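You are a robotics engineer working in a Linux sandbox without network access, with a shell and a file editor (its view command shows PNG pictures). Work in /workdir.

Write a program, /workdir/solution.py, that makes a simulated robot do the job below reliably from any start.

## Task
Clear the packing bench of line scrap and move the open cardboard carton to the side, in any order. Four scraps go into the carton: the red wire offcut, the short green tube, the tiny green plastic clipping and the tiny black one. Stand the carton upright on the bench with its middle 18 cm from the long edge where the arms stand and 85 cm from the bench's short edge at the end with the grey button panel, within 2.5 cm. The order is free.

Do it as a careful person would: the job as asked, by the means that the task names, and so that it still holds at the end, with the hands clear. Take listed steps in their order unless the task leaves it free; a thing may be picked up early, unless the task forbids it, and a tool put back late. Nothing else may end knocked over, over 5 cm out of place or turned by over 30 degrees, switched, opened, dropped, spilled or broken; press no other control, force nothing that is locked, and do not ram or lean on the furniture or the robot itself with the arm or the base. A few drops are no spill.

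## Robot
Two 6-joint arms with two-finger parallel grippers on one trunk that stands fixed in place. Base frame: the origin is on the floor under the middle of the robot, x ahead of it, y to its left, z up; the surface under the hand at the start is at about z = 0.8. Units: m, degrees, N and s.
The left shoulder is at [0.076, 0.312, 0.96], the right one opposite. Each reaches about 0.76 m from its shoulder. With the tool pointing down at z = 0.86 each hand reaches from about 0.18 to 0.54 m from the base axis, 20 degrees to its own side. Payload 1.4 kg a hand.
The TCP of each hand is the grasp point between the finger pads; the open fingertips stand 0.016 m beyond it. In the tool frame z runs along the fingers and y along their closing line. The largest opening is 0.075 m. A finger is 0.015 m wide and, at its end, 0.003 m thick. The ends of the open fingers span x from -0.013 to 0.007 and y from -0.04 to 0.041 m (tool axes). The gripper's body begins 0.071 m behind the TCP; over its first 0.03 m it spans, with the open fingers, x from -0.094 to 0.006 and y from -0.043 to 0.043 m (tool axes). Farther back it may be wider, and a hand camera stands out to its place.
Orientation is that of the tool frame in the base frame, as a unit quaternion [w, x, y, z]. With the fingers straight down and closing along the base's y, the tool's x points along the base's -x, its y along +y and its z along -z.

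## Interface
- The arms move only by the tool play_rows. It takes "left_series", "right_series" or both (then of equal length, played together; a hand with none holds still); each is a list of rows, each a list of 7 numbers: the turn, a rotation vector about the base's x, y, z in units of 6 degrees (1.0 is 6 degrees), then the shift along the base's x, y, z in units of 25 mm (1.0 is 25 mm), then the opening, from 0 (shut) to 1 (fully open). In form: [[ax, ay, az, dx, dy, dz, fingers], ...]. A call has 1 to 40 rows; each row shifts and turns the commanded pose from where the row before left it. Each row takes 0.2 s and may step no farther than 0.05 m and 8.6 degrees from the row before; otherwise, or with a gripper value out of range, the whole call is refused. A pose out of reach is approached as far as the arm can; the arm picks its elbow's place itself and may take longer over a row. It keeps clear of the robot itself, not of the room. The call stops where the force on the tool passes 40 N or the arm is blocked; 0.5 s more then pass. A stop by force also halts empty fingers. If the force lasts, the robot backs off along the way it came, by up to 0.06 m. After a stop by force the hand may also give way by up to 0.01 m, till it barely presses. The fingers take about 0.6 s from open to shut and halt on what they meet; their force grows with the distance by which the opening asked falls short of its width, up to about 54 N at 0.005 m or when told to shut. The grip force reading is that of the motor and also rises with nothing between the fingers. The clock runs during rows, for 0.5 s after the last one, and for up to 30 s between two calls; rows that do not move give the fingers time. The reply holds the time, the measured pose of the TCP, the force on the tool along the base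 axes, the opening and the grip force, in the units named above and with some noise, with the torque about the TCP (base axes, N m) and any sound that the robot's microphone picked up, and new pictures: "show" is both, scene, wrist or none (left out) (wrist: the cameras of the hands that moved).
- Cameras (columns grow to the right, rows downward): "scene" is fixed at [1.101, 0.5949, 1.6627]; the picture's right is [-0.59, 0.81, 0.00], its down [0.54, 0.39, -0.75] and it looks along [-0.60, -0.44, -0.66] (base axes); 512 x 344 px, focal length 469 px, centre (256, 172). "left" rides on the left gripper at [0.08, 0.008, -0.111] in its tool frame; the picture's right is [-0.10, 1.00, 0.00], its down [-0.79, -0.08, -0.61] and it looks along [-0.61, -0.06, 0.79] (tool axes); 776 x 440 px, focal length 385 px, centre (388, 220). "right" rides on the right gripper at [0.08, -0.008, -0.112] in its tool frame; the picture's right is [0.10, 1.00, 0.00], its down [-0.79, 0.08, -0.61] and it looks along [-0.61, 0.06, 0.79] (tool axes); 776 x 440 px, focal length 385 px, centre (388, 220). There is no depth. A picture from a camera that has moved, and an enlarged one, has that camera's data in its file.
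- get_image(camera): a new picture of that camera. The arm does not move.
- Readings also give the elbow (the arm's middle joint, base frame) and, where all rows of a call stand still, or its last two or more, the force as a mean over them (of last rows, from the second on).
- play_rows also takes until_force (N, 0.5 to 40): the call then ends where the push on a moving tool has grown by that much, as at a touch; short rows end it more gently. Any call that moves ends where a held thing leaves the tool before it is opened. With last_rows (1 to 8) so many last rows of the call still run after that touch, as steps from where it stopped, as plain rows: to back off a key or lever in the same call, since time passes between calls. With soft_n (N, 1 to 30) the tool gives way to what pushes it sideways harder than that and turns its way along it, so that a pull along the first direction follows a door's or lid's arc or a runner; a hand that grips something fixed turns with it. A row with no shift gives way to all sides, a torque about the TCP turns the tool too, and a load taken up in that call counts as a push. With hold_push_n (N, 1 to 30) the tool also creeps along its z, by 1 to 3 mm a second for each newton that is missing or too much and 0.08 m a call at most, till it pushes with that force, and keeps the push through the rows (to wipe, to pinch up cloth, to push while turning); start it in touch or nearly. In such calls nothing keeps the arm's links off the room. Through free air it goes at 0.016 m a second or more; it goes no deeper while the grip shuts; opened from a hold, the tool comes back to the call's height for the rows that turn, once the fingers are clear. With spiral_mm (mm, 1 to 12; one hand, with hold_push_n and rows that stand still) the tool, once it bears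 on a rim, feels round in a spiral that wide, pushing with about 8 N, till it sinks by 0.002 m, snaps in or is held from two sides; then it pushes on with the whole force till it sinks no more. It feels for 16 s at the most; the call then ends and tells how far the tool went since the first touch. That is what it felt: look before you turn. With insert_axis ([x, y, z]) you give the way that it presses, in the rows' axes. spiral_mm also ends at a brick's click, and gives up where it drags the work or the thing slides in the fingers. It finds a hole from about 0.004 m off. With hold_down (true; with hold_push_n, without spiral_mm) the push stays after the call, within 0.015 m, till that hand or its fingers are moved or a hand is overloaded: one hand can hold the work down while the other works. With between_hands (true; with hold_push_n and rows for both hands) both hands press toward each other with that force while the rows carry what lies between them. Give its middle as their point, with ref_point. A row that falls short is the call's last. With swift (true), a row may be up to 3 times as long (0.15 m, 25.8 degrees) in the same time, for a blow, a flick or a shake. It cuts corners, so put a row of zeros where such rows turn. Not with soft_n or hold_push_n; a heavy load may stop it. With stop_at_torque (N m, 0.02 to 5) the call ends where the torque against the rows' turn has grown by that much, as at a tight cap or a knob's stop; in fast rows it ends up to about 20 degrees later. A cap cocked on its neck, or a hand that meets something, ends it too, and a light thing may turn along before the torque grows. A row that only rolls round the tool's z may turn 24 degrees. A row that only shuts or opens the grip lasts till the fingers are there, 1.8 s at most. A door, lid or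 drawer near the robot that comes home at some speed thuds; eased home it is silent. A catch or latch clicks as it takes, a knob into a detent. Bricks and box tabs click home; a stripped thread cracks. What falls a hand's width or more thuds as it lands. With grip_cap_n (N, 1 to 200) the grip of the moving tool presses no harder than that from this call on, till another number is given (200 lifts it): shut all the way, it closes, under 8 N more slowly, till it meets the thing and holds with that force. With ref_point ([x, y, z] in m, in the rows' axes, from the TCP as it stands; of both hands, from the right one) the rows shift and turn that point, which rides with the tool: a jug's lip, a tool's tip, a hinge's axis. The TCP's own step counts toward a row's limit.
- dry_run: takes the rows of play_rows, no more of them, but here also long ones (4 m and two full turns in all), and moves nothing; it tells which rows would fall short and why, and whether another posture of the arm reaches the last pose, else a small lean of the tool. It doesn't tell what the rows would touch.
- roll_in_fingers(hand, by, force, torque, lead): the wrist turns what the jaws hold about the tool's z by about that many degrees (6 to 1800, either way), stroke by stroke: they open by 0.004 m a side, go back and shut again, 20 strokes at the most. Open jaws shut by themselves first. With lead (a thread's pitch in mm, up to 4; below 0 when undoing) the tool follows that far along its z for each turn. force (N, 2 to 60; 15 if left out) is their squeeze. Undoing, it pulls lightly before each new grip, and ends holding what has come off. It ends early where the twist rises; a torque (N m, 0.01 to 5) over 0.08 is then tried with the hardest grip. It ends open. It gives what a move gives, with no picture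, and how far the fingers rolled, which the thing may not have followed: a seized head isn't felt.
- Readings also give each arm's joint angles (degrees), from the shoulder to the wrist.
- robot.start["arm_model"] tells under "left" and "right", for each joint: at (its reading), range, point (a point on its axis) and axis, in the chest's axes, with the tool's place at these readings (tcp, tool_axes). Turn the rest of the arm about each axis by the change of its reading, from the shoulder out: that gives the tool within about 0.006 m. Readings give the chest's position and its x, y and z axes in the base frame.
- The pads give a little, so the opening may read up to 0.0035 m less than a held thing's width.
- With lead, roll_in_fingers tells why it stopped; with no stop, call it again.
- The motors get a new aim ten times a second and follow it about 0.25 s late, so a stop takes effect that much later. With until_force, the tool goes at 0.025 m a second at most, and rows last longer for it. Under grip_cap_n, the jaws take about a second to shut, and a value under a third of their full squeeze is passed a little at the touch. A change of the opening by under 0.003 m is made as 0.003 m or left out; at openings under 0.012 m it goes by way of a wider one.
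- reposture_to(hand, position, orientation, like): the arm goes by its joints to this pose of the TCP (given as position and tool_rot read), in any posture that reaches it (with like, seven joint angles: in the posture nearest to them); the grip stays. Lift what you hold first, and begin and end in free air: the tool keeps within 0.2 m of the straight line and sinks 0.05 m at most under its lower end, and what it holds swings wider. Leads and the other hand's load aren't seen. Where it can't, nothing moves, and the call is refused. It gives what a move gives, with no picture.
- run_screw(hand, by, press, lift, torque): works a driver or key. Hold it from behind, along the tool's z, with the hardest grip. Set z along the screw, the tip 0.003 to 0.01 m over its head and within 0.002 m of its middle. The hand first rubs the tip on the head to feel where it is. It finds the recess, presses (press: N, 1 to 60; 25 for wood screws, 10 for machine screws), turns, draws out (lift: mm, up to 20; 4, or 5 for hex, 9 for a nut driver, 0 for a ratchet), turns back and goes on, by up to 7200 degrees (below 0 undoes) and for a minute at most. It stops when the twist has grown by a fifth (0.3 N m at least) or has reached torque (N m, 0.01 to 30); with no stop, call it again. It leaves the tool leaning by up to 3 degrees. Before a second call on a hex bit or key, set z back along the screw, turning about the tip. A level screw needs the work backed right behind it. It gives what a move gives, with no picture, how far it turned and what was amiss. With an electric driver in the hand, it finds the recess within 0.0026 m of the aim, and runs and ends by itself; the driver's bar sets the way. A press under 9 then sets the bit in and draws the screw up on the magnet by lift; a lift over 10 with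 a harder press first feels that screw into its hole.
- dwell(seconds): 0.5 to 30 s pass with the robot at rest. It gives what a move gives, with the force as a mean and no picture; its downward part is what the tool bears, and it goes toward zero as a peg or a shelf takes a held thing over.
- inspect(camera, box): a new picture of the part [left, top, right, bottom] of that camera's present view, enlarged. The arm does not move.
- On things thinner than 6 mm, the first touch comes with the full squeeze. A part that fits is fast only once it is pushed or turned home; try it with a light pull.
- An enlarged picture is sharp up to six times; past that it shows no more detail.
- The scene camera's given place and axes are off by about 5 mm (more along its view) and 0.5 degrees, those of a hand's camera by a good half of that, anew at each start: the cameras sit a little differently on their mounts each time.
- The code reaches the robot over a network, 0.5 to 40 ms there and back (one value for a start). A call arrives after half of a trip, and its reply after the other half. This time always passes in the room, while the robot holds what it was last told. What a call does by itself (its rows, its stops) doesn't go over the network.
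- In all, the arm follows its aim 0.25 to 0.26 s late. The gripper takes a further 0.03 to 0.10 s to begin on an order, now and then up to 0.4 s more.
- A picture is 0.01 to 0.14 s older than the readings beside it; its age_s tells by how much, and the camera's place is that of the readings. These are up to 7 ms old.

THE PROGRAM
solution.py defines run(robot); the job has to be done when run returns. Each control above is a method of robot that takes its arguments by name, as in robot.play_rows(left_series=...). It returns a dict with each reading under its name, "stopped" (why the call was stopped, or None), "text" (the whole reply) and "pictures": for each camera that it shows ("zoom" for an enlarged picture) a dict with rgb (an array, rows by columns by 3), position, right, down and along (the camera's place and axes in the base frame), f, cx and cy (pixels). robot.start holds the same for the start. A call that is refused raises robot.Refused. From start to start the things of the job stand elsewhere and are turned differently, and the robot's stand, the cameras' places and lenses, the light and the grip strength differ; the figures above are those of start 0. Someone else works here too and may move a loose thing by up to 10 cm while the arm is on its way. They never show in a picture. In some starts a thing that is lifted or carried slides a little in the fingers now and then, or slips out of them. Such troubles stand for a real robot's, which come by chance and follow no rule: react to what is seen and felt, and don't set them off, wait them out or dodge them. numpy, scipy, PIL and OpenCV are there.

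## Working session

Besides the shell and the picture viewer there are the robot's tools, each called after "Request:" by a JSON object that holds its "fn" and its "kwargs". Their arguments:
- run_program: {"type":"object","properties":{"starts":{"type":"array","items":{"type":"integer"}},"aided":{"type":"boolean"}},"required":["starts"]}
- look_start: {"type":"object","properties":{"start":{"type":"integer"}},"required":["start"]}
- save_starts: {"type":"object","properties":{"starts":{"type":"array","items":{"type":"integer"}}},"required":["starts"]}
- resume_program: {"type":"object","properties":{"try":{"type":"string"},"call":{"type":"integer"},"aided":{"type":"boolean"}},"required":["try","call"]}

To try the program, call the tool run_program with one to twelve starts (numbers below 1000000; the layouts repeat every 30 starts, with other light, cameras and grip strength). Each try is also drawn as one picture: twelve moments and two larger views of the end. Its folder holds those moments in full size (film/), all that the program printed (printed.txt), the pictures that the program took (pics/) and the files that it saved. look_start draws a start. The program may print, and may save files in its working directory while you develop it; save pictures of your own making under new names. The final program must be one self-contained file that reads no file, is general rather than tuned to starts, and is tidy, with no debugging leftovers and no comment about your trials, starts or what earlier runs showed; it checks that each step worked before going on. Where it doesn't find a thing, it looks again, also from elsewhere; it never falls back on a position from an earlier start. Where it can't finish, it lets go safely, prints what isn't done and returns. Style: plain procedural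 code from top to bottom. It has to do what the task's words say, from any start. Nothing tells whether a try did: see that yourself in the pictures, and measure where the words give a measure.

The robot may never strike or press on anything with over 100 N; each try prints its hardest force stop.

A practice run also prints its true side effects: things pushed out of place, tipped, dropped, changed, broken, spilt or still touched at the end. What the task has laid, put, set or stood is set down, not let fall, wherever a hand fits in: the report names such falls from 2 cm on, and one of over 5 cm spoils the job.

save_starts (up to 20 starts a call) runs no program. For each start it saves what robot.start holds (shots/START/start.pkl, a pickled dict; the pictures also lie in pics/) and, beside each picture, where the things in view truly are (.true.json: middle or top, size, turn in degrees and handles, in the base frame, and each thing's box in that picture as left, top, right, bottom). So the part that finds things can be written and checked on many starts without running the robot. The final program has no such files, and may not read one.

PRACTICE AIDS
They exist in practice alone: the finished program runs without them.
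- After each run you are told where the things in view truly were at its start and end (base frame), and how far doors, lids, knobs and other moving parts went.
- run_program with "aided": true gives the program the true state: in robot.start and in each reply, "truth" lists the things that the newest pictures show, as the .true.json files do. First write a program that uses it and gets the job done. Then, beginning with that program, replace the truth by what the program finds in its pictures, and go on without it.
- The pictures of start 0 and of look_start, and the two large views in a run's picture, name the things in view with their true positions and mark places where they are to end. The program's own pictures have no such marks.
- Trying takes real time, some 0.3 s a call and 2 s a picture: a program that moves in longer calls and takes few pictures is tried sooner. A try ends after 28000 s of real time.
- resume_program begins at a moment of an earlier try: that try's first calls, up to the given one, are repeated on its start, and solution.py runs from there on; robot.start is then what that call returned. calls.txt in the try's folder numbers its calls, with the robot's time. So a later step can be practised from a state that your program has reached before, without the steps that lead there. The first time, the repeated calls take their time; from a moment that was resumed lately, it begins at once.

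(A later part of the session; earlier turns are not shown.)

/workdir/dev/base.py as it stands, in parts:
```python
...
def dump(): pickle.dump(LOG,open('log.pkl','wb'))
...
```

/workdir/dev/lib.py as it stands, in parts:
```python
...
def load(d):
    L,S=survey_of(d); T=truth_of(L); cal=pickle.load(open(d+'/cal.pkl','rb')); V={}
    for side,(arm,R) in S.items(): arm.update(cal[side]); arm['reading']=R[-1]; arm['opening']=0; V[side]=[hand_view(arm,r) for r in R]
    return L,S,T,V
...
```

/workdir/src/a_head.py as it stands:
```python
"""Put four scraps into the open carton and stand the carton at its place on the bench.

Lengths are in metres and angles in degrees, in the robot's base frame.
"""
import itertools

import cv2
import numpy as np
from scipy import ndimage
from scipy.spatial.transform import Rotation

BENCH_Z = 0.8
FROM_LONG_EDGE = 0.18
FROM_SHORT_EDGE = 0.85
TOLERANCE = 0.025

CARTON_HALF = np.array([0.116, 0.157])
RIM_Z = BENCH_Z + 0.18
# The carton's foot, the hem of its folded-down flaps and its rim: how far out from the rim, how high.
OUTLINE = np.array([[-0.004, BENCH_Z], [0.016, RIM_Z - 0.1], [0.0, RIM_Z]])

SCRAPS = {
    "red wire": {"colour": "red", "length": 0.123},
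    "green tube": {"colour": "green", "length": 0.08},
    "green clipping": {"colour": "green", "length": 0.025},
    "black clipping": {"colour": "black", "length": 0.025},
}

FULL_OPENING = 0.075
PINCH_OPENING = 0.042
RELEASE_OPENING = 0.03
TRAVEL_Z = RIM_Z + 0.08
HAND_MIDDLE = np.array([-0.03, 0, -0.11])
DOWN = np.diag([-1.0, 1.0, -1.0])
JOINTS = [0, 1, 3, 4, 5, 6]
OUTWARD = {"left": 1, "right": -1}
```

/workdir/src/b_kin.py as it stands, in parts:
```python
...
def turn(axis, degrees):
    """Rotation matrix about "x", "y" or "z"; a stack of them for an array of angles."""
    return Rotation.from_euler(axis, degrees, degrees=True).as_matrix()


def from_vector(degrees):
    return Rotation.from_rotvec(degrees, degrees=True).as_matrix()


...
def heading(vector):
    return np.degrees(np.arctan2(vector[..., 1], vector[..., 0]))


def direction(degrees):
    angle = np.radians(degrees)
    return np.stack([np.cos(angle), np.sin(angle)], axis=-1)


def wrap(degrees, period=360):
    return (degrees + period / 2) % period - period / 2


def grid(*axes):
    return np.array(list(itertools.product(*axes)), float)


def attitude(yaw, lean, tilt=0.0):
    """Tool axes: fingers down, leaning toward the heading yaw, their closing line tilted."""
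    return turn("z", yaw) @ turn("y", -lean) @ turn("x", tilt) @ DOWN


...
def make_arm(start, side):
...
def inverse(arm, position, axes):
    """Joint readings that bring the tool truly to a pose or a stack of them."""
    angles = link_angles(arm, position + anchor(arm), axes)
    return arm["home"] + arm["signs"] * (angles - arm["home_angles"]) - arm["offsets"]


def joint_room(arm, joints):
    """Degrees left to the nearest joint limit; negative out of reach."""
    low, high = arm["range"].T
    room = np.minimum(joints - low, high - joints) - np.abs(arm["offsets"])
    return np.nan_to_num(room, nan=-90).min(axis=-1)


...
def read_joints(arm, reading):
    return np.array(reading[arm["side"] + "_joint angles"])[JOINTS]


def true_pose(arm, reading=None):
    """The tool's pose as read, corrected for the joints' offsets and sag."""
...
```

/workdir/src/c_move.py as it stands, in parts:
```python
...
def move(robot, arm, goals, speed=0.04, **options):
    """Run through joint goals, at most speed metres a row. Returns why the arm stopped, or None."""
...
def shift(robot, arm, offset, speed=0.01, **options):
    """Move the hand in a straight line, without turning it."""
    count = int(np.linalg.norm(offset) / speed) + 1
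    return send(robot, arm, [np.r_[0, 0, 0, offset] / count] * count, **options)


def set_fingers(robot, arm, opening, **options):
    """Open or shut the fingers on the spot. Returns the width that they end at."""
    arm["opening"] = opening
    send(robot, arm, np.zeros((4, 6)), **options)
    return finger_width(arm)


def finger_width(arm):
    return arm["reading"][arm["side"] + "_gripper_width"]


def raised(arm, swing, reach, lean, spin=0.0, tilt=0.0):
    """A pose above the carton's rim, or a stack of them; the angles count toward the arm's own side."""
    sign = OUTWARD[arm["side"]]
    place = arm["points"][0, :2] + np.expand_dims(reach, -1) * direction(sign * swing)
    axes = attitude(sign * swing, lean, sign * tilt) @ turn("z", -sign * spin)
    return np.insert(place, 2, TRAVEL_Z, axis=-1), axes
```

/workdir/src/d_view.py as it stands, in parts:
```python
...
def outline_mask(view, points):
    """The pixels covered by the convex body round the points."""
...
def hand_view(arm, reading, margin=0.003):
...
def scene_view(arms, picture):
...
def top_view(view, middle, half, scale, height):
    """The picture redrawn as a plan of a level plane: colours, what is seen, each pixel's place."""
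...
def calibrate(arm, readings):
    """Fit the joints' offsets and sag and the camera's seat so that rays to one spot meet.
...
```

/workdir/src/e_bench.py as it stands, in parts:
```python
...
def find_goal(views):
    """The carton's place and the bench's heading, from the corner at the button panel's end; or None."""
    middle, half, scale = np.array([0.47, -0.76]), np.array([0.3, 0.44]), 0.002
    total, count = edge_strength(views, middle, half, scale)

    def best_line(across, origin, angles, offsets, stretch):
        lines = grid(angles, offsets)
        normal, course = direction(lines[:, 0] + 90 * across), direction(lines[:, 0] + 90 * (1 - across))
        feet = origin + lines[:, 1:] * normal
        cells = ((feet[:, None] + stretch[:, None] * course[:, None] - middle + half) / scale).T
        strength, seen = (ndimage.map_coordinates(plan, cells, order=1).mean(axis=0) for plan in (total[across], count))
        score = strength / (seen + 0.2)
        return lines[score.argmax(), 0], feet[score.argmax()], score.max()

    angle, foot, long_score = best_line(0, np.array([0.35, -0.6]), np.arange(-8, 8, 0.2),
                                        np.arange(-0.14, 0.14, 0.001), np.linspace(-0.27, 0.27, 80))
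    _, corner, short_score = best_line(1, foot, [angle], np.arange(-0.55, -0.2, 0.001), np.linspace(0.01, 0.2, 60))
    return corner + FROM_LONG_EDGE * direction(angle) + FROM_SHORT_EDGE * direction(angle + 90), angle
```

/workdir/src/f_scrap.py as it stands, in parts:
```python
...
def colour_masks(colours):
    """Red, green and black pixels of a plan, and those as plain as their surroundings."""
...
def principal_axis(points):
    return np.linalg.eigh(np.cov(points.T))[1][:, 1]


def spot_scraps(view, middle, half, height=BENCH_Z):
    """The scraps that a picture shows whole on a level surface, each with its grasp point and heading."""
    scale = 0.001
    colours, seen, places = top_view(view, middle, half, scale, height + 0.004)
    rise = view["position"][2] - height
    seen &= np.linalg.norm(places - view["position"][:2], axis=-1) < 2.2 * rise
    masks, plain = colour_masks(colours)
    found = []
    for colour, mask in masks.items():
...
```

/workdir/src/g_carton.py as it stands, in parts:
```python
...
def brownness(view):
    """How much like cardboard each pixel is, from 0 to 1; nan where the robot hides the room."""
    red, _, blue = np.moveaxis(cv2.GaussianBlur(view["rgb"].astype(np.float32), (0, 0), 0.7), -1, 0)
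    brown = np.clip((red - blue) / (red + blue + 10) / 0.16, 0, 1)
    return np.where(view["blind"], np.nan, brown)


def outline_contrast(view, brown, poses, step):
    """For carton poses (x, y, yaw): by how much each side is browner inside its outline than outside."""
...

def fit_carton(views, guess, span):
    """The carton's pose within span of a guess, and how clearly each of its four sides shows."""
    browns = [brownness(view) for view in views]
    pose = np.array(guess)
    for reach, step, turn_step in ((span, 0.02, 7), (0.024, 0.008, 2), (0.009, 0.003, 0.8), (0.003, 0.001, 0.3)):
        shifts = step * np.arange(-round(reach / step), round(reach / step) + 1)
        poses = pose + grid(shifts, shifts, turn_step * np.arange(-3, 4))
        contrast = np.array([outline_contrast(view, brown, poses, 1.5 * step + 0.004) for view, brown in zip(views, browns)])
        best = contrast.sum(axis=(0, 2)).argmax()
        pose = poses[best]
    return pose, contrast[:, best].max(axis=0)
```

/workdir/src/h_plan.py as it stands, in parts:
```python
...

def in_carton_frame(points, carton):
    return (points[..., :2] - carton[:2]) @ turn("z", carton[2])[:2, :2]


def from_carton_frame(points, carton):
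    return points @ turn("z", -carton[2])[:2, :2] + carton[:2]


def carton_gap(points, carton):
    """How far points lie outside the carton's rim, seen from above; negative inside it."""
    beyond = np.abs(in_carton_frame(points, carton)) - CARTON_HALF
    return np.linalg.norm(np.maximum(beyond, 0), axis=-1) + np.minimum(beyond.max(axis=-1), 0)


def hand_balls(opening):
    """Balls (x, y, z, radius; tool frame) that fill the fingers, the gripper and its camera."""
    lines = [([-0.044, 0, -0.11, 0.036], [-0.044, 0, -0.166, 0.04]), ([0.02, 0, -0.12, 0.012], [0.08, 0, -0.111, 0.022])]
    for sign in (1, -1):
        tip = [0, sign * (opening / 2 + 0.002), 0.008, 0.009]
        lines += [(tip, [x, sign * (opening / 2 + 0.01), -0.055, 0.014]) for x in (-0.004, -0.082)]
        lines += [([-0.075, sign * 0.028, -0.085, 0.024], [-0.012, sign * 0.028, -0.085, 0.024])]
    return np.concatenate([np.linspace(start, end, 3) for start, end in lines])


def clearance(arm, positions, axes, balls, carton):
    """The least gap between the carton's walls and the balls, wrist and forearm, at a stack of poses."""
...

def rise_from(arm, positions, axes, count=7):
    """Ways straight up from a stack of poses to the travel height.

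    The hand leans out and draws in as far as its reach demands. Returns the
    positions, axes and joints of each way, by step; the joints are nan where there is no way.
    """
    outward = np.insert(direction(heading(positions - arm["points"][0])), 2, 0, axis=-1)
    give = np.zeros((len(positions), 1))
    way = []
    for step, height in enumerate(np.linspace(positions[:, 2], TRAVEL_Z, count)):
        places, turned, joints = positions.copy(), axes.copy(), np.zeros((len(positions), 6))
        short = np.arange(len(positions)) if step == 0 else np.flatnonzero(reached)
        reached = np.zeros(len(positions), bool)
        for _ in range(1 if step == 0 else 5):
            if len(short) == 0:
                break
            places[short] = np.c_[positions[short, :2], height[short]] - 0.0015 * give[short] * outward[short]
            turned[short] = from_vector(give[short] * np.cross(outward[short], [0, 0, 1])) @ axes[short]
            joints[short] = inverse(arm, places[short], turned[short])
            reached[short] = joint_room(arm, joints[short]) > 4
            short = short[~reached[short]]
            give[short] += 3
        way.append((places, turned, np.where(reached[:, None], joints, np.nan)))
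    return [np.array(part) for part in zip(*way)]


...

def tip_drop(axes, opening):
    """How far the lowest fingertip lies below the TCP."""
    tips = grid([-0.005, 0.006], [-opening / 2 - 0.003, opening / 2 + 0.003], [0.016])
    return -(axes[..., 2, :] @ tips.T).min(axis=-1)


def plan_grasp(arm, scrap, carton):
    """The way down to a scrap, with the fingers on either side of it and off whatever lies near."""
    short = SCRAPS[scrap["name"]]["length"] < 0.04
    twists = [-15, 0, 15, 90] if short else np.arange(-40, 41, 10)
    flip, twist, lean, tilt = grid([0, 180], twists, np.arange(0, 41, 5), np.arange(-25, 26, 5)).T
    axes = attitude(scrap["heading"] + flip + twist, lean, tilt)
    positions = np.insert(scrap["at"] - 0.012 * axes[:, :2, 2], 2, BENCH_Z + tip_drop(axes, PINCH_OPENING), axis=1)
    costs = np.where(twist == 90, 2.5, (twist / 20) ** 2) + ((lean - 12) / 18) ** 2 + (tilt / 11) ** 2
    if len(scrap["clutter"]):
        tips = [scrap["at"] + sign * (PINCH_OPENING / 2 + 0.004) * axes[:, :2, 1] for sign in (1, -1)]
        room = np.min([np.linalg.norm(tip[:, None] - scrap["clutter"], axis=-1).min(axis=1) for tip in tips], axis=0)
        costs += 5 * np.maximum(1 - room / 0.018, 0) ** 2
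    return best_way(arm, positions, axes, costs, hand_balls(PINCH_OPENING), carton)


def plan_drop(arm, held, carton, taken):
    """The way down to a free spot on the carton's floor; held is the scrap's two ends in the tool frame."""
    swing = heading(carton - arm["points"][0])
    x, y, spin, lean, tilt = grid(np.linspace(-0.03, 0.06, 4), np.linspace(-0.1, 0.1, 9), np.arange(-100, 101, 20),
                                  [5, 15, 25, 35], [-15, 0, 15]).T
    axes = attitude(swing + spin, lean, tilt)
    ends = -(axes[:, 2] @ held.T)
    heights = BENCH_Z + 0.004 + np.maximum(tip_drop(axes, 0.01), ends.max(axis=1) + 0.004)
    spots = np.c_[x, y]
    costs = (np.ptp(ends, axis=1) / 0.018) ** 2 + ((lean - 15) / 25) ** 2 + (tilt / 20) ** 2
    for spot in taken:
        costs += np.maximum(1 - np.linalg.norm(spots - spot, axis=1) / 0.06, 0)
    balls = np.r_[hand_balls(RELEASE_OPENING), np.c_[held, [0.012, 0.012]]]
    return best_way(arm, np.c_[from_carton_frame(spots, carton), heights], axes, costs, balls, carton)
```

View /workdir/view/s.png

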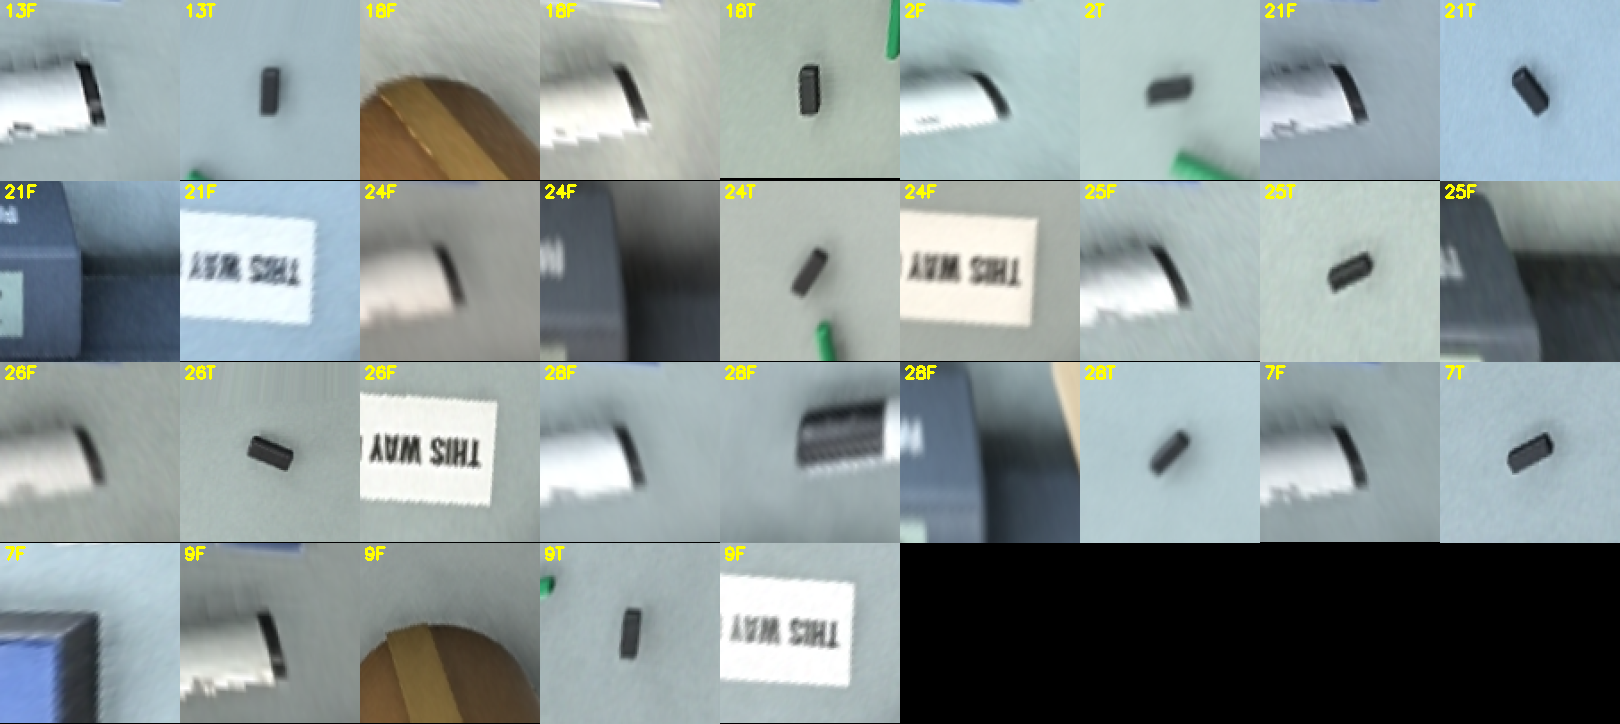

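```bash
cd /workdir && python3 - <<'E'
s=open('src/h_plan.py').read()
a=s.index('def rise_from'); b=s.index('def tip_drop')
s=s[:a]+'''def ways_up(arm, positions, axes):
    """From a stack of poses straight up to the travel height, leaning out and drawing in as the reach demands.

    Returns positions, axes and joints, by step and pose; the joints are nan where they are out of reach.
    """
    outward = np.insert(direction(heading(positions - arm["points"][0])), 2, 0, axis=-1)
    give = np.zeros((len(positions), 1))
    steps = []
    for heights in np.linspace(positions[:, 2], TRAVEL_Z, 7):
        places, turned, joints = positions.copy(), axes.copy(), np.zeros((len(positions), 6))
        short = np.arange(len(positions))
        for _ in range(5):
            places[short] = np.c_[positions[short, :2], heights[short]] - 0.0015 * give[short] * outward[short]
            turned[short] = from_vector(give[short] * np.cross(outward[short], [0, 0, 1])) @ axes[short]
            joints[short] = inverse(arm, places[short], turned[short])
            short = short[joint_room(arm, joints[short]) < JOINT_MARGIN]
            if len(short) == 0:
                break
            give[short] += 3
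        joints[short] = np.nan
        steps.append((places, turned, joints))
    return [np.array(part) for part in zip(*steps)]


def best_way(arm, positions, axes, costs, balls, carton):
    """Of the poses, the cheapest that the hand can come down to past the carton's walls; or None."""
    room = joint_room(arm, inverse(arm, positions, axes))
    able = (room > JOINT_MARGIN) & (clearance(arm, positions, axes, balls, carton) > LEAST_GAP)
    if not able.any():
        return None
    positions, axes = positions[able], axes[able]
    places, turned, joints = ways_up(arm, positions, axes)
    gaps = np.min([clearance(arm, *step, balls, carton) for step in zip(places, turned)], axis=0)
    costs = costs[able] + 8 * shortfall(gaps, 0.035) + 3 * shortfall(room[able], 20)
    costs = np.where((gaps > LEAST_GAP) & np.isfinite(joints).all(axis=(0, 2)), costs, np.inf)
    best = costs.argmin()
    if np.isinf(costs[best]):
        return None
    return {"position": positions[best], "axes": axes[best], "way": joints[:, best], "cost": costs[best]}


'''+s[b:]
s=s.replace('''def in_carton_frame''','''def shortfall(value, wanted):
    return np.maximum(1 - value / wanted, 0) ** 2


def in_carton_frame''')
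s=s.replace("5 * np.maximum(1 - room / 0.018, 0) ** 2","5 * shortfall(room, 0.018)")
s=s.replace("costs += np.maximum(1 - np.linalg.norm(spots - spot, axis=1) / 0.06, 0)","costs += 2 * shortfall(np.linalg.norm(spots - spot, axis=1), 0.07)")
s=s.replace("RELEASE_OPENING","PINCH_OPENING")
s+='''

def scrap_ends(scrap):
    half = SCRAPS[scrap["name"]]["length"] / 2 * direction(scrap["heading"])
    return np.array([scrap["at"] + half, scrap["at"] - half])


def held_ends(scrap, axes):
    """The scrap's ends in the tool frame, once fingers with these axes have shut on it and turned it square."""
    half = SCRAPS[scrap["name"]]["length"] / 2 * np.r_[direction(heading(axes[:, 1]) + 90), 0]
    return np.array([half, -half]) @ axes + [0, 0, 0.012]


def plan_slide(arm, carton, target):
    """The ways down to the carton's wall, along the bench and up again; or None."""
    poses = np.linspace(carton, target, 6)
    plans = []
    for side, along, flip, lean in grid(range(4), [-0.07, -0.04, 0.04, 0.07], [-90, 90], [10, 20, 30, 40]):
        spot = np.array([np.roll(CARTON_HALF, int(side))[0], along]) @ turn("z", -90 * side)[:2, :2]
        positions = np.array([np.r_[from_carton_frame(spot, pose), RIM_Z - 0.018] for pose in poses])
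        axes = attitude(poses[:, 2] + 90 * side + flip, lean)
        slide = inverse(arm, positions, axes)
        room = joint_room(arm, np.r_[slide, inverse(arm, positions + [0, 0, 0.04], axes)]).min()
        if room > JOINT_MARGIN and OUTWARD[arm["side"]] * direction(carton[2] + 90 * side)[1] > 0.6:
            ways = ways_up(arm, positions[[0, -1]], axes[[0, -1]])[2]
            cost = (lean / 25) ** 2 + (along / 0.07) ** 2 + 3 * shortfall(room, 20)
            if np.isfinite(ways).all():
                plans.append({"arm": arm, "way": ways[:, 0], "slide": slide, "cost": cost})
    return min(plans, key=lambda plan: plan["cost"], default=None)


def choose_place(arm, world, scraps):
    """Where the carton should stand for this arm to pick these scraps up and to reach its floor."""
    carton, goal = world["carton"], world["goal"]
    lying = np.concatenate([scrap_ends(scrap) for scrap in world["scraps"].values()])
    inward, leftward = direction(world["heading"]), direction(world["heading"] + 90)
    places = [np.r_[goal[:2] + a * inward + b * leftward, goal[2]]
              for a, b in grid([0, -0.04, -0.08], np.arange(-0.05, 0.41, 0.05))]

    def cost(place):
        total = 2 * np.linalg.norm(place[:2] - goal[:2]) + 1.5 * (np.linalg.norm(place[:2] - goal[:2]) > 0.02)
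        if place is not carton:
            swept = np.min([carton_gap(lying, pose) for pose in np.linspace(carton, place, 8)], axis=0)
            total += 1.5 + 20 * (swept < np.minimum(carton_gap(lying, carton) - 0.005, 0.025)).any()
            total += shortfall((place[:2] - goal[:2]) @ inward + FROM_LONG_EDGE, 0.2) * 4
        for scrap in scraps:
            grasp = plan_grasp(arm, scrap, place)
            drop = grasp and plan_drop(arm, held_ends(scrap, grasp["axes"]), place, [])
            total += grasp["cost"] + drop["cost"] if drop else 40
        return total

    near = [place for place in places if np.linalg.norm(place[:2] - arm["points"][0, :2]) < 0.58]
    return min([carton] + near, key=cost)


def plan_look(arm, point, spin):
    """Joints of a raised pose from which the hand's camera has a point in clear view."""
    positions, axes = raised(arm, *grid(np.arange(-45, 61, 5), np.arange(0.18, 0.53, 0.02), np.arange(5, 41, 5)).T, spin)
    joints = inverse(arm, positions, axes)
    sight = np.einsum("ni,nij->nj", point - positions, axes) - CAMERA_AT
    distance = np.linalg.norm(sight, axis=1)
    miss = np.linalg.norm(sight / distance[:, None] - CLEAR_SIGHT, axis=1)
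    return joints[((miss / 0.12) ** 2 + distance / 0.1 + 1000 * (joint_room(arm, joints) < 8)).argmin()]
'''
s=s.replace("[0.08, 0, -0.111, 0.022]","[*CAMERA_AT, 0.022]")
open('src/h_plan.py','w').write(s)

s=open('src/a_head.py').read()
s=s.replace('RELEASE_OPENING = 0.03\n','')
s=s.replace('DOWN = ','CAMERA_AT = np.array([0.08, 0, -0.111])\nCLEAR_SIGHT = np.array([-0.326, 0, 0.946])\nDOWN = ')
s+='''JOINT_MARGIN = 4
LEAST_GAP = 0.008
GRIP_FORCE = 20

# Raised poses (swing, reach, lean, spin, tilt) from which a hand sees its side of the bench.
PARKED = (40, 0.2, 26, 0, 0)
SURVEY = [(-35, 0.22, 26, 0, 0), (-25, 0.36, 26, -50, 10), (0, 0.26, 26, -40, -15), (5, 0.18, 26, 0, 0),
          (-15, 0.34, 24, 60, -10), (-10, 0.36, 24, 105, 10), (20, 0.4, 26, 80, 0), (45, 0.46, 32, 60, -10),
          (45, 0.46, 30, 10, 0), (55, 0.45, 30, -50, 10), (45, 0.4, 26, -105, -10), (45, 0.3, 26, -45, -10), PARKED]
'''
open('src/a_head.py','w').write(s)

s=open('src/f_scrap.py').read()
a=s.index('def spot_scraps')
s=s[:a]+'''def likeness(colour, length, thickness, plainness):
    """The weight of a sighting. Much on the bench is black, so a black blob has to match closely."""
    if colour != "black":
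        return plainness
    return plainness ** 10 * np.exp(-((length - 0.0255) / 0.006) ** 2 - ((thickness - 0.0108) / 0.003) ** 2)


def spot_scraps(view, middle, half):
    """The scraps that a picture shows whole: grasp point, heading and what else lies near each."""
    colours, seen, places = top_view(view, middle, half, 0.001, BENCH_Z + 0.004)
    seen &= np.linalg.norm(places - view["position"][:2], axis=-1) < 2.2 * (view["position"][2] - BENCH_Z)
    masks, plain = colour_masks(colours)
    vivid = ndimage.binary_dilation(masks["red"] | masks["green"], iterations=3)
    found = []
    for colour, mask in masks.items():
        labels, _ = ndimage.label(mask & seen, np.ones((3, 3)))
        for number, box in enumerate(ndimage.find_objects(labels), 1):
            box = tuple(slice(max(0, part.start - 45), part.stop + 45) for part in box)
            blob = labels[box] == number
            if not 120 < blob.sum() < 3000:
                continue
            gap = ndimage.distance_transform_edt(~blob)
            ring = (gap > 4) & (gap < 10) & seen[box]
            if not seen[box][gap < 2.5].all() or ring.sum() < 50:
                continue
            plainness = (plain | vivid)[box][ring].mean()
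            points = places[box][blob]
            along = points @ principal_axis(points)
            length = np.ptp(along)
            thickness = blob.sum() * 1e-6 / length
            core = points[np.abs(along - (along.min() + along.max()) / 2) < 0.02]
            for name, kind in SCRAPS.items():
                if kind["colour"] == colour and 0.75 * kind["length"] < length < kind["length"] + 0.016 \\
                        and 0.005 < thickness < 0.018 and plainness > 0.7:
                    found.append({"name": name, "at": core.mean(axis=0), "heading": heading(principal_axis(core)),
                                  "weight": likeness(colour, length, thickness, plainness),
                                  "clutter": places[box][seen[box] & ~plain[box] & (gap > 7)][::8]})
    return found


def agree_on(sightings, name):
    """The scrap of that name where most pictures show it, or None."""
    own = [sighting for sighting in sightings if sighting["name"] == name]
    groups = [[other for other in own if np.linalg.norm(other["at"] - one["at"]) < 0.02] for one in own]
    group = max(groups, key=lambda group: sum(one["weight"] for one in group), default=[])
    weights = [one["weight"] for one in group]
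    if sum(weights) < 0.8:
        return None
    return {
        "name": name,
        "at": np.average([one["at"] for one in group], axis=0, weights=weights),
        "heading": heading(np.average([direction(2 * one["heading"]) for one in group], axis=0, weights=weights)) / 2,
        "clutter": np.concatenate([one["clutter"] for one in group]),
    }


def sight_close(view, scrap):
    """Where a close picture shows the part of a scrap round its expected grasp point; or None."""
    kind = SCRAPS[scrap["name"]]
    colours, seen, places = top_view(view, scrap["at"], 0.07, 0.001, BENCH_Z + 0.004)
    labels, count = ndimage.label(colour_masks(colours)[0][kind["colour"]] & seen, np.ones((3, 3)))
    course = direction(scrap["heading"])
    parts = []
    for number in range(1, count + 1):
        points = places[labels == number]
        if kind["length"] > 0.04:
            points = points[np.abs((points - scrap["at"]) @ course) < 0.018]
        if 120 < len(points) < 700:
            parts.append({"at": points.mean(axis=0), "heading": heading(principal_axis(points))})
    near = [part for part in parts if np.linalg.norm(part["at"] - scrap["at"]) < 0.025]
    return min(near, key=lambda part: np.linalg.norm(part["at"] - scrap["at"]), default=None)
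'''
s=s.replace("            plainness = (plain | vivid)[box][ring].mean()","            plainness = (plain[box] | vivid[box])[ring].mean()")
open('src/f_scrap.py','w').write(s)

s=open('src/g_carton.py').read()
a=s.index('def fit_carton')
s=s[:a]+'''def fit_carton(views, guess, span, turn_span=21):
    """The carton's pose within span of a guess, or None unless two adjoining sides show clearly."""
    browns = [brownness(view) for view in views]
    pose = guess
    for reach, step, turn_reach in ((span, 0.02, turn_span), (0.024, 0.008, 8), (0.009, 0.003, 3), (0.003, 0.001, 1)):
        shifts = step * np.arange(-round(reach / step), round(reach / step) + 1)
        turns = np.linspace(-turn_reach, turn_reach, max(7, 2 * turn_reach // 7 + 1))
        poses = pose + grid(shifts, shifts, turns)
        contrast = np.array([outline_contrast(view, brown, poses, 1.5 * step + 0.004) for view, brown in zip(views, browns)])
        best = (contrast.sum(axis=(0, 2)) - np.linalg.norm(poses[:, :2] - guess[:2], axis=1)).argmax()
        pose = poses[best]
    sides = contrast[:, best].max(axis=0)
    return pose if min(sides[::2].max(), sides[1::2].max()) > 0.25 else None


def without_carton(view, carton):
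    """The view with the carton's walls blotted out; its floor stays."""
    corners = grid([-1, 1], [-1, 1])
    foot, hem, rim = (np.insert(from_carton_frame(corners * (CARTON_HALF + out + 0.003), carton), 2, height, axis=1)
                      for out, height in OUTLINE)
    walls = outline_mask(view, np.r_[foot, hem, rim]) & ~(outline_mask(view, foot) & outline_mask(view, rim))
    return {**view, "blind": view["blind"] | walls}
'''
open('src/g_carton.py','w').write(s)

s=open('src/e_bench.py').read()
s=s.replace('''    return corner + FROM_LONG''','''    if long_score < 0.3 or short_score < 0.15:
        return None
    return corner + FROM_LONG''')
open('src/e_bench.py','w').write(s)
E
cat > src/i_look.py <<'E'


# ---------------------------------------------------------------- looking

def lift_clear(robot, arm):
    """Bring the hand straight up to the travel height. Returns why it stopped, or None."""
    position, axes = true_pose(arm)
    if position[2] > TRAVEL_Z - 0.02:
        return None
    way = ways_up(arm, position[None], axes[None])[2][1:, 0]
    return move(robot, arm, way[np.isfinite(way).all(axis=1)], speed=0.025)


def park(robot, arm):
    parked = inverse(arm, *raised(arm, *PARKED))
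    if np.abs(read_joints(arm, arm["reading"]) - parked).max() > 8:
        lift_clear(robot, arm)
        move(robot, arm, [parked])


def make_ready(robot, arms, arm):
    """Raise this arm's hand, and take the other arm out of its way."""
    lift_clear(robot, arm)
    for other in arms:
        if other is not arm:
            park(robot, other)


def take_pictures(robot, arms, arm, goals):
    """The readings, each with the hand's picture, at these joint goals."""
    make_ready(robot, arms, arm)
    arm["opening"] = 0.0
    readings = []
    for goal in goals:
        if not move(robot, arm, [goal], show="wrist"):
            readings.append(arm["reading"])
    return readings


def survey(robot, arms, arm):
    """Look over this arm's side of the bench, and calibrate the arm by what it sees. Returns the views."""
    readings = []
    for swing in (0, 6):
        goals = [inverse(arm, *raised(arm, pose[0] + swing, *pose[1:])) for pose in SURVEY]
        readings += take_pictures(robot, arms, arm, goals)
        if len(readings) > 1 and calibrate(arm, readings) > 100:
            break
    return [hand_view(arm, reading) for reading in readings]


def look_at(robot, arms, arm, point, spins):
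    goals = [plan_look(arm, np.r_[point, BENCH_Z], spin) for spin in spins]
    return [hand_view(arm, reading) for reading in take_pictures(robot, arms, arm, goals)]


def look_from_above(robot, arms, world):
    view = scene_view(arms, robot.get_image(camera="scene")["pictures"]["scene"])
    view["position"][:2] += world["scene_shift"]
    return view


def nearest_arm(arms, point):
    return min(arms, key=lambda arm: np.linalg.norm(point[:2] - arm["points"][0, :2]))


def measure_carton(robot, arms, arm, world):
    """Update the carton's pose from new pictures. False where it isn't found."""
    for spins, span in (((35, -35), 0.14), ((70, 0, -70), 0.3)):
        front = world["carton"][:2] - 0.06 * direction(heading(world["carton"] - arm["points"][0]))
        views = look_at(robot, arms, arm, front, spins) + [look_from_above(robot, arms, world)]
        pose = fit_carton(views, world["carton"], span)
        if pose is not None:
            world["carton"] = pose
            return True
    return False


def carton_has_moved(robot, arms, arm, world):
    """Check the carton's pose against the hand's last picture and the scene; update it where it differs."""
    views = [hand_view(arm, arm["reading"]), look_from_above(robot, arms, world)]
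    pose = fit_carton(views, world["carton"], 0.14)
    if pose is None or (np.abs(pose - world["carton"]) < [0.018, 0.018, 6]).all():
        return False
    world["carton"] = pose
    return True


def note_scraps(world, views, names, middle, half):
    """Enter the named scraps that the views show, as lying on the bench or as packed."""
    sightings = [one for view in views for one in spot_scraps(without_carton(view, world["carton"]), middle, half)]
    edge = world["goal"][:2] @ direction(world["heading"]) - FROM_LONG_EDGE
    sightings = [one for one in sightings if one["at"] @ direction(world["heading"]) > edge]
    for name in names:
        scrap = agree_on(sightings, name)
        if scrap and carton_gap(scrap["at"], world["carton"]) < -0.005:
            world["packed"][name] = in_carton_frame(scrap["at"], world["carton"])
        elif scrap:
            world["scraps"][name] = scrap


def search_scrap(robot, arms, world, name):
    """Look for a scrap round its last place, then in the carton, then all over the bench."""
    world["scraps"].pop(name, None)
    spots = [world["last_seen"].get(name), world["carton"][:2]]
    for spot in (spot for spot in spots if spot is not None):
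        note_scraps(world, look_at(robot, arms, nearest_arm(arms, spot), spot, (90, 30, -30, -90)), [name], spot, 0.25)
        if name in world["scraps"] or name in world["packed"]:
            return
    views = [view for arm in arms for view in survey(robot, arms, arm)]
    note_scraps(world, views, [name], *WORK_AREA)


def map_bench(robot, arms):
    """Find the carton, its goal and the scraps. Returns None where the carton or the bench's corner isn't seen."""
    views = []
    for _ in range(2):
        views += [view for arm in arms for view in survey(robot, arms, arm)]
        goal = find_goal(views)
        carton = fit_carton(views, np.array([0.5, 0, 0]), 0.34, turn_span=84)
        if goal is not None and carton is not None:
            break
    else:
        return None
    place, bench_heading = goal
    world = {"carton": carton, "heading": bench_heading, "scene_shift": np.zeros(2), "scraps": {}, "packed": {},
             "goal": np.r_[place, carton[2] + wrap(bench_heading - carton[2], 90)], "last_seen": {}}
    from_above = fit_carton([look_from_above(robot, arms, world)], carton, 0.02)
    if from_above is not None:
        world["scene_shift"] = (carton - from_above)[:2]
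    note_scraps(world, views, SCRAPS, *WORK_AREA)
    return world
E
cat > src/j_act.py <<'E'


# ---------------------------------------------------------------- handling

def come_above(robot, arms, arm, world, way):
    """Go to the top of a way down. True where the hand got there and the carton still stands as planned."""
    make_ready(robot, arms, arm)
    return not move(robot, arm, way[-1:], show="wrist") and not carton_has_moved(robot, arms, arm, world)


def slide_carton(robot, arms, world, plan, target):
    """Pinch the carton's wall, slide the carton along the bench, let go and measure where it stands."""
    arm = plan["arm"]
    arm["opening"] = FULL_OPENING
    if come_above(robot, arms, arm, world, plan["way"]):
        if not move(robot, arm, plan["way"][-2::-1], speed=0.01):
            if set_fingers(robot, arm, 0.0, grip_cap_n=GRIP_FORCE) > 0.002:
                if not move(robot, arm, plan["slide"][1:], speed=0.012):
                    world["carton"] = target
            set_fingers(robot, arm, FULL_OPENING)
    return measure_carton(robot, arms, arm, world)


def bring_carton(robot, arms, world, target, within):
    """Move the carton till it is measured within that distance of a target pose."""
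    for _ in range(6):
        carton = world["carton"]
        if np.linalg.norm(carton[:2] - target[:2]) < within:
            return True
        for share in (1, 0.75, 0.5, 0.25):
            stop = carton + share * (target - carton)
            plans = [plan for plan in (plan_slide(arm, carton, stop) for arm in arms) if plan]
            if plans:
                break
        else:
            return False
        if not slide_carton(robot, arms, world, min(plans, key=lambda plan: plan["cost"]), stop):
            return False
    return np.linalg.norm(world["carton"][:2] - target[:2]) < within


def touch_down(robot, arm, position, axes):
    """Lower the hand onto the surface expected at a pose. True where it has come to rest about there."""
    above = position + [0, 0, 0.01]
    joints = inverse(arm, above, axes)
    if joint_room(arm, joints) < 0 or move(robot, arm, [joints], speed=0.01):
        return False
    correction = (position - true_pose(arm)[0])[:2]
    for _ in range(12):
        before = true_pose(arm)[0][2]
        if shift(robot, arm, np.r_[correction, -0.003]):
            return False
        correction = np.zeros(2)
        height = true_pose(arm)[0][2]
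        if height < position[2] - 0.008 or (before - height < 0.0008 and height < position[2] + 0.006):
            break
    return height < position[2] + 0.015


def is_holding(arm):
    return arm["opening"] == 0 and finger_width(arm) > 0.002


def pick_up(robot, arms, arm, world, scrap, grasp):
    """Grip a scrap and lift it to the travel height. True where it is held there."""
    arm["opening"] = PINCH_OPENING
    if not come_above(robot, arms, arm, world, grasp["way"]):
        return False
    if move(robot, arm, grasp["way"][-2:0:-1], speed=0.025, show="wrist"):
        return False
    seen = sight_close(hand_view(arm, arm["reading"]), scrap)
    if not seen or np.linalg.norm(seen["at"] - scrap["at"]) > 0.015 or abs(wrap(seen["heading"] - scrap["heading"], 180)) > 25:
        return False
    if not touch_down(robot, arm, grasp["position"] + np.r_[seen["at"] - scrap["at"], 0], grasp["axes"]):
        return False
    set_fingers(robot, arm, 0.0, grip_cap_n=GRIP_FORCE)
    if not is_holding(arm):
        set_fingers(robot, arm, PINCH_OPENING)
        return False
    return not move(robot, arm, grasp["way"][1:], speed=0.025) and is_holding(arm)


def set_down(robot, arm, plan):
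    """From the top of a way down, set the held scrap down. True where it has been let go at the bottom."""
    if move(robot, arm, plan["way"][-2:0:-1], speed=0.02) or not touch_down(robot, arm, plan["position"], plan["axes"]):
        return False
    set_fingers(robot, arm, PINCH_OPENING)
    return True


def put_in_carton(robot, arms, arm, world, scrap, grasp):
    """Set the held scrap down on the carton's floor and see it lie there; else put it back on the bench."""
    name = scrap["name"]
    held = held_ends(scrap, grasp["axes"])
    for _ in range(4):
        drop = plan_drop(arm, held, world["carton"], world["packed"].values())
        if not drop:
            break
        if come_above(robot, arms, arm, world, drop["way"]) and set_down(robot, arm, drop):
            ends = drop["position"] + held @ drop["axes"].T
            laid = {"name": name, "at": ends.mean(axis=0)[:2], "heading": heading(ends[0] - ends[1])}
            world["last_seen"][name] = laid["at"]
            if not move(robot, arm, drop["way"][1:2], speed=0.01, show="wrist"):
                if sight_close(hand_view(arm, arm["reading"]), laid):
                    world["packed"][name] = in_carton_frame(laid["at"], world["carton"])
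            move(robot, arm, drop["way"][2:], speed=0.025)
            return
        if not is_holding(arm):
            world["last_seen"][name] = true_pose(arm)[0][:2]
            return
    make_ready(robot, arms, arm)
    if not move(robot, arm, grasp["way"][-1:]):
        set_down(robot, arm, grasp)


def pack_scrap(robot, arms, world, name):
    """One try at moving a scrap from the bench into the carton."""
    scrap = world["scraps"][name]
    world["last_seen"][name] = scrap["at"]
    arm = nearest_arm(arms, scrap["at"])
    place = choose_place(arm, world, [one for one in world["scraps"].values() if nearest_arm(arms, one["at"]) is arm])
    bring_carton(robot, arms, world, place, 0.02)
    grasp = plan_grasp(arm, scrap, world["carton"])
    if grasp and (pick_up(robot, arms, arm, world, scrap, grasp) or is_holding(arm)):
        put_in_carton(robot, arms, arm, world, scrap, grasp)
    del world["scraps"][name]


def run(robot):
    arms = [make_arm(robot.start, side) for side in OUTWARD]
    for arm in arms:
        lift_clear(robot, arm)
    world = map_bench(robot, arms)
    if world is None:
        print("Nothing is done: the carton or the bench's corner wasn't found.")
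        return

    for name in SCRAPS:
        for _ in range(5):
            if name not in world["scraps"] and name not in world["packed"]:
                search_scrap(robot, arms, world, name)
            if name not in world["scraps"]:
                break
            pack_scrap(robot, arms, world, name)

    bring_carton(robot, arms, world, world["goal"], 0.008)
    for arm in arms:
        park(robot, arm)

    miss = np.linalg.norm(world["carton"][:2] - world["goal"][:2])
    missing = [name for name in SCRAPS if name not in world["packed"]]
    if missing:
        print("Not done: not seen in the carton:", ", ".join(missing))
    if miss > TOLERANCE:
        print(f"Not done: the carton stands {miss:.3f} m from its place.")
    if not missing and miss <= TOLERANCE:
        print(f"Done: the four scraps lie in the carton, which stands {miss:.3f} m from its place.")
E
python3 - <<'E'
s=open('/workdir/src/a_head.py').read()
s=s.replace('''    "green tube": {"colour": "green", "length": 0.08},
    "green clipping": {"colour": "green", "length": 0.025},
''','''    "green clipping": {"colour": "green", "length": 0.025},
    "green tube": {"colour": "green", "length": 0.08},
''')
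s=s.replace('TOLERANCE = 0.025\n','TOLERANCE = 0.025\nWORK_AREA = np.array([0.5, 0.0]), np.array([0.3, 0.85])\n')
open('/workdir/src/a_head.py','w').write(s)
E
cat > dev/harness.py <<'E'


# ---- development harness
import pickle as _pickle, time as _time, sys as _sys
_LOG=[]; _NOTES=[]
class _Proxy:
    def __init__(self,robot):
        self._r=robot; self.start=robot.start; self.Refused=robot.Refused; _LOG.append(('start',robot.start))
    def __getattr__(self,name):
        def f(**kw):
            r=getattr(self._r,name)(**kw)
            fr=_sys._getframe(1); names=[]
            while fr and fr.f_code.co_name!='run': names.append(fr.f_code.co_name); fr=fr.f_back
            r2=dict(r); r2['kw']=kw; r2.pop('text',None)
            _LOG.append(('/'.join(n for n in names[::-1] if n not in('send','<listcomp>'))[-60:],r2))
            if r.get('stopped'): print(len(_LOG)-1,'[stopped]',_LOG[-1][0][-40:],r['stopped'][:110])
            return r
        return f
def _spy(name):
    g=globals(); f=g[name]
    def w(*a,**k):
        r=f(*a,**k); c=_sys._getframe(1).f_code.co_name
        if c not in('cost',):
            import copy
            _NOTES.append((len(_LOG)-1,name,c,copy.deepcopy({x:y for x,y in r.items() if x!='arm'} if isinstance(r,dict) else r),{x:a[0][x] for x in('side','offsets','sag','mount')} if name=='calibrate' else None))
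        return r
    w.__name__=name; g[name]=w
for _n in('calibrate','find_goal','fit_carton','agree_on','sight_close','plan_grasp','plan_drop','choose_place','carton_has_moved'): _spy(_n)
_run=run
def run(robot):
    try: _run(_Proxy(robot))
    finally:
        _pickle.dump(_LOG,open('log.pkl','wb')); _pickle.dump(_NOTES,open('notes.pkl','wb'))
E
cat > dev/t13.py <<'E'
exec(open('dev/lib.py').read())
import time
np.set_printoptions(precision=2)
def lt(A): return 'yaw %4d lean %2d tilt %3d'%(heading(-A[:,0]),np.degrees(np.arcsin(-A[2,0])),np.degrees(np.arcsin(A[2,1])))
for d in sys.argv[1:]:
    L,S,T,V=load(d); arms=[S[s][0] for s in S]; views=V['left']+V['right']; t0=time.time()
    g,h=find_goal(views); c=fit_carton(views,np.array([.5,0,0]),.34,84); t1=time.time()
    w={'carton':c,'heading':h,'goal':np.r_[g,h],'scraps':{},'packed':{}}; note_scraps(w,views,SCRAPS,*WORK_AREA)
    print(d[9:],'goal',(g-T['off']-[.5,-.15])*1e3,'carton',c,(c[:2]-T['carton']['centre'][:2])*1e3,'%.0fs %.0fs'%(t1-t0,time.time()-t1))
    for arm in arms:
        own=[s for s in w['scraps'].values() if nearest_arm(arms,s['at']) is arm]; t0=time.time()
        p=choose_place(arm,w,own); sl=[plan_slide(a,w['carton'],p) for a in arms]; print('  ',arm['side'],'stay' if p is w['carton'] else p,[s and round(s['cost'],1) for s in sl],'%.0fs'%(time.time()-t0)); w['carton']=p
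        for s in own:
            gr=plan_grasp(arm,s,p); dr=gr and plan_drop(arm,held_ends(s,gr['axes']),p,[])
            print('      ',s['name'].ljust(15),(s['at']-T[s['name']]['centre'][:2])*1e3,gr and (lt(gr['axes']),'twist %d'%wrap(heading(gr['axes'][:,1])+90-s['heading'],180),round(float(gr['cost']),1)),dr and (lt(dr['axes']),round(float(dr['cost']),1)))
            del w['scraps'][s['name']]
    print('   final',[s and round(s['cost'],1) for s in [plan_slide(a,w['carton'],w['goal']) for a in arms]])
E
(OMP_NUM_THREADS=1 python3 dev/t13.py runs/007_start{2,7,9,13,18} >/tmp/a 2>&1 & OMP_NUM_THREADS=1 python3 dev/t13.py runs/007_start{21,24,25,26,28} > /tmp/b 2>&1; wait); cat /tmp/a /tmp/b | sed 's/np.float64//g'
```

```text
start2 goal [-4.  2.] carton [0.55 0.04 0.  ] [-1.  1.] 24s 4s
   left stay [(1.2), (1.8)] 2s
       red wire        [ 5.72 -0.25] ('yaw   90 lean  9 tilt  -9', 'twist -1', 0.9) ('yaw   71 lean 14 tilt -14', 1.1)
       green clipping  [-3.96  0.18] ('yaw   72 lean 14 tilt   0', 'twist 0', 0.1) ('yaw   71 lean 14 tilt -14', 0.8)
   right [ 0.6  -0.15  0.  ] [(3.6), (1.8)] 2s
       green tube      [-6.22  2.11] ('yaw -116 lean  5 tilt  24', 'twist 2', 5.3) ('yaw   75 lean  5 tilt -14', 0.9)
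       black clipping  [-5.55  1.79] ('yaw  -64 lean 40 tilt   3', 'twist 18', 3.5) ('yaw   95 lean 14 tilt -14', 1.4)
   final [(3.6), (1.7)]
start7 goal [ 1.18 -6.56] carton [ 0.58  0.19 -0.33] [ 1. -1.] 24s 4s
   left stay [(1.8), (3.6)] 4s
       red wire        [ 1.94 -9.74] ('yaw    8 lean 10 tilt   0', 'twist 0', 0.0) ('yaw  -91 lean 14 tilt  14', 1.0)
       green clipping  [-1.76 -1.91] ('yaw   -5 lean 14 tilt   0', 'twist 0', 0.0) ('yaw  -91 lean 14 tilt  14', 0.6)
   right [ 0.5  -0.11 -0.6 ] [(1.8), (3.6)] 3s
       green tube      [0.9  0.76] ('yaw  -38 lean  0 tilt   5', 'twist 0', 0.9) ('yaw  -76 lean  5 tilt   0', 0.6)
       black clipping  [ 0.62 -0.66] ('yaw  -60 lean  5 tilt   4', 'twist 0', 0.4) ('yaw   63 lean 25 tilt   0', 0.4)
   final [(1.8), (1.0)]
start9 goal [-2.  0.] carton [ 0.47 -0.06 -0.67] [0. 1.] 24s 4s
   left [0.51 0.05 0.  ] [(1.0), (1.1)] 3s
       red wire        [ 7.35 10.2 ] ('yaw  -15 lean 35 tilt   0', 'twist 0', 1.6) ('yaw   70 lean 35 tilt -12', 1.3)
       green clipping  [4.14 1.41] ('yaw   57 lean  9 tilt   0', 'twist 15', 0.6) ('yaw   70 lean  5 tilt   0', 0.6)
   right stay [(1.0), (1.1)] 3s
       green tube      [-3.24 -0.48] ('yaw  -71 lean 10 tilt   0', 'twist 0', 0.0) ('yaw   77 lean 14 tilt -14', 1.4)
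       black clipping  [-4.89  1.19] ('yaw   -6 lean  9 tilt   0', 'twist 0', 0.0) ('yaw   77 lean 25 tilt -13', 0.9)
   final [(2.9), (1.1)]
start13 goal [-4.  0.] carton [ 0.52 -0.07 -0.33] [ 1. -1.] 24s 4s
   left [ 0.42 -0.05  0.  ] [(1.5), (1.0)] 2s
       red wire        [-2.59 -7.91] ('yaw  -26 lean 10 tilt   0', 'twist 0', 0.0) ('yaw  -64 lean 14 tilt   0', 0.4)
       green clipping  [-1.41 -3.46] ('yaw   29 lean  0 tilt  -5', 'twist 0', 0.8) ('yaw -104 lean  5 tilt   0', 0.2)
   right stay [(1.0), (0.9)] 4s
       green tube      [-2.52  0.78] ('yaw   52 lean 10 tilt   0', 'twist 0', 0.0) ('yaw   75 lean 14 tilt   0', 0.4)
       black clipping  [-2.24  1.85] ('yaw   -2 lean  9 tilt   0', 'twist 0', 0.0) ('yaw   75 lean 24 tilt   0', 0.3)
   final [(2.7), (1.0)]
start18 goal [-6. -2.] carton [ 0.44  0.07 -0.33] [2. 2.] 23s 4s
   left stay [(0.8), (1.0)] 5s
       red wire        [1.1  7.17] ('yaw    0 lean 10 tilt   0', 'twist 0', 0.0) ('yaw -111 lean  5 tilt   0', 0.7)
       green clipping  [-0.22 -0.58] ('yaw   36 lean 10 tilt   0', 'twist 0', 0.0) ('yaw  -71 lean 25 tilt   0', 0.3)
   right [ 0.49 -0.1   0.  ] [(1.6), (1.0)] 3s
       green tube      [-1.74  1.46] ('yaw   -5 lean 10 tilt   0', 'twist 0', 0.0) ('yaw  -75 lean  5 tilt   0', 0.6)
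       black clipping  [-4.36  2.05] ('yaw    1 lean 10 tilt   0', 'twist 0', 0.0) ('yaw   64 lean 25 tilt   0', 0.3)
   final [(1.6), (1.0)]
start21 goal [-2.  0.] carton [ 0.4   0.21 -0.  ] [0. 1.] 24s 4s
   left stay [(0.6), (1.9)] 5s
       red wire        [ 0.57 -9.95] ('yaw   14 lean 10 tilt   0', 'twist 0', 0.0) ('yaw  -74 lean  5 tilt   0', 0.8)
       green clipping  [-4.57 -1.43] ('yaw  -45 lean 10 tilt   0', 'twist 0', 0.0) ('yaw  -74 lean  5 tilt   0', 0.5)
   right [0.41 0.   0.  ] [(0.8), (1.9)] 3s
       green tube      [-2.97  1.37] ('yaw   33 lean 10 tilt   0', 'twist 0', 0.0) ('yaw   60 lean 14 tilt   0', 0.2)
       black clipping  [-7.43  1.25] ('yaw   34 lean 10 tilt   0', 'twist 0', 0.0) ('yaw   60 lean 14 tilt   0', 0.0)
   final [(1.0), (0.9)]
start24 goal [-5.1  -5.98] carton [0.46 0.08 0.  ] [5. 3.] 23s 4s
   left stay [(1.0), (1.7)] 4s
       red wire        [-5.82 -4.19] ('yaw  -48 lean 10 tilt   0', 'twist 0', 0.0) ('yaw   71 lean  5 tilt   0', 0.8)
       green clipping  [-3.71  2.96] ('yaw    6 lean 34 tilt   0', 'twist 0', 1.6) ('yaw  -68 lean 25 tilt   0', 0.2)
   right [ 0.49 -0.16  0.4 ] [(1.8), (1.7)] 4s
       green tube      [ 1.25 -0.66] ('yaw   11 lean 14 tilt   0', 'twist 0', 0.0) ('yaw   78 lean 14 tilt -14', 0.6)
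       black clipping  [-0.55  0.11] ('yaw  -31 lean 10 tilt   0', 'twist 0', 0.0) ('yaw   78 lean  5 tilt   0', 0.5)
   final [(1.8), (1.0)]
start25 goal [-4.76  0.55] carton [0.5  0.19 0.  ] [2. 1.] 23s 4s
   left stay [(1.0), (2.6)] 4s
       red wire        [ 5.62 -7.06] ('yaw   34 lean 10 tilt   0', 'twist 0', 0.0) ('yaw  -74 lean  5 tilt   0', 0.8)
       green clipping  [0.03 0.54] ('yaw  -27 lean 10 tilt   0', 'twist 0', 0.0) ('yaw  -74 lean  5 tilt   0', 0.5)
   right [ 0.5  -0.05  0.6 ] [(1.1), (2.6)] 3s
       green tube      [-0.8   1.95] ('yaw   74 lean 10 tilt   0', 'twist -10', 0.5) ('yaw   89 lean 14 tilt   0', 0.7)
       black clipping  [-3.04  2.15] ('yaw  -76 lean 19 tilt   0', 'twist -15', 0.8) ('yaw   89 lean 14 tilt   0', 0.6)
   final [(1.1), (1.0)]
start26 goal [-2. -4.] carton [ 0.52  0.01 -0.33] [1. 1.] 23s 4s
   left stay [(1.6), (1.0)] 4s
       red wire        [-5.38  6.06] ('yaw   43 lean 10 tilt   0', 'twist 0', 0.0) ('yaw -112 lean  5 tilt  14', 1.5)
       green clipping  [-2.25 -0.51] ('yaw  -91 lean 10 tilt   0', 'twist 0', 0.0) ('yaw  -72 lean 25 tilt   0', 0.3)
   right [ 0.41 -0.    0.  ] [(1.6), (1.0)] 4s
       green tube      [-0.84  0.21] ('yaw   46 lean 10 tilt   0', 'twist 0', 0.0) ('yaw   60 lean 14 tilt   0', 0.2)
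       black clipping  [-1.38 -0.39] ('yaw   67 lean 10 tilt   0', 'twist 0', 0.0) ('yaw   60 lean 14 tilt   0', 0.0)
   final [(1.8), (0.7)]
start28 goal [-6.27  0.05] carton [0.46 0.01 0.  ] [0. 2.] 24s 4s
   left stay [(1.0), (1.0)] 3s
       red wire        [-0.1   7.59] ('yaw  -16 lean 10 tilt   0', 'twist 0', 0.0) ('yaw  -76 lean 14 tilt   0', 0.5)
       green clipping  [-6.05  0.27] ('yaw  -50 lean 25 tilt   4', 'twist 2', 0.7) ('yaw  -76 lean 25 tilt   0', 0.2)
   right stay [(1.0), (1.0)] 4s
       green tube      [ 0.53 -0.46] ('yaw  -92 lean 10 tilt   0', 'twist 0', 0.0) ('yaw   77 lean 14 tilt   0', 0.3)
       black clipping  [-1.63  1.79] ('yaw  -42 lean 10 tilt   0', 'twist 0', 0.0) ('yaw   77 lean 14 tilt   0', 0.3)
   final [(1.9), (1.0)]
```

```bash
cd /workdir && cat src/*.py dev/harness.py > solution.py && python3 -c "import ast;ast.parse(open('solution.py').read())" && wc -l solution.py
```

```text
1093 solution.py
```

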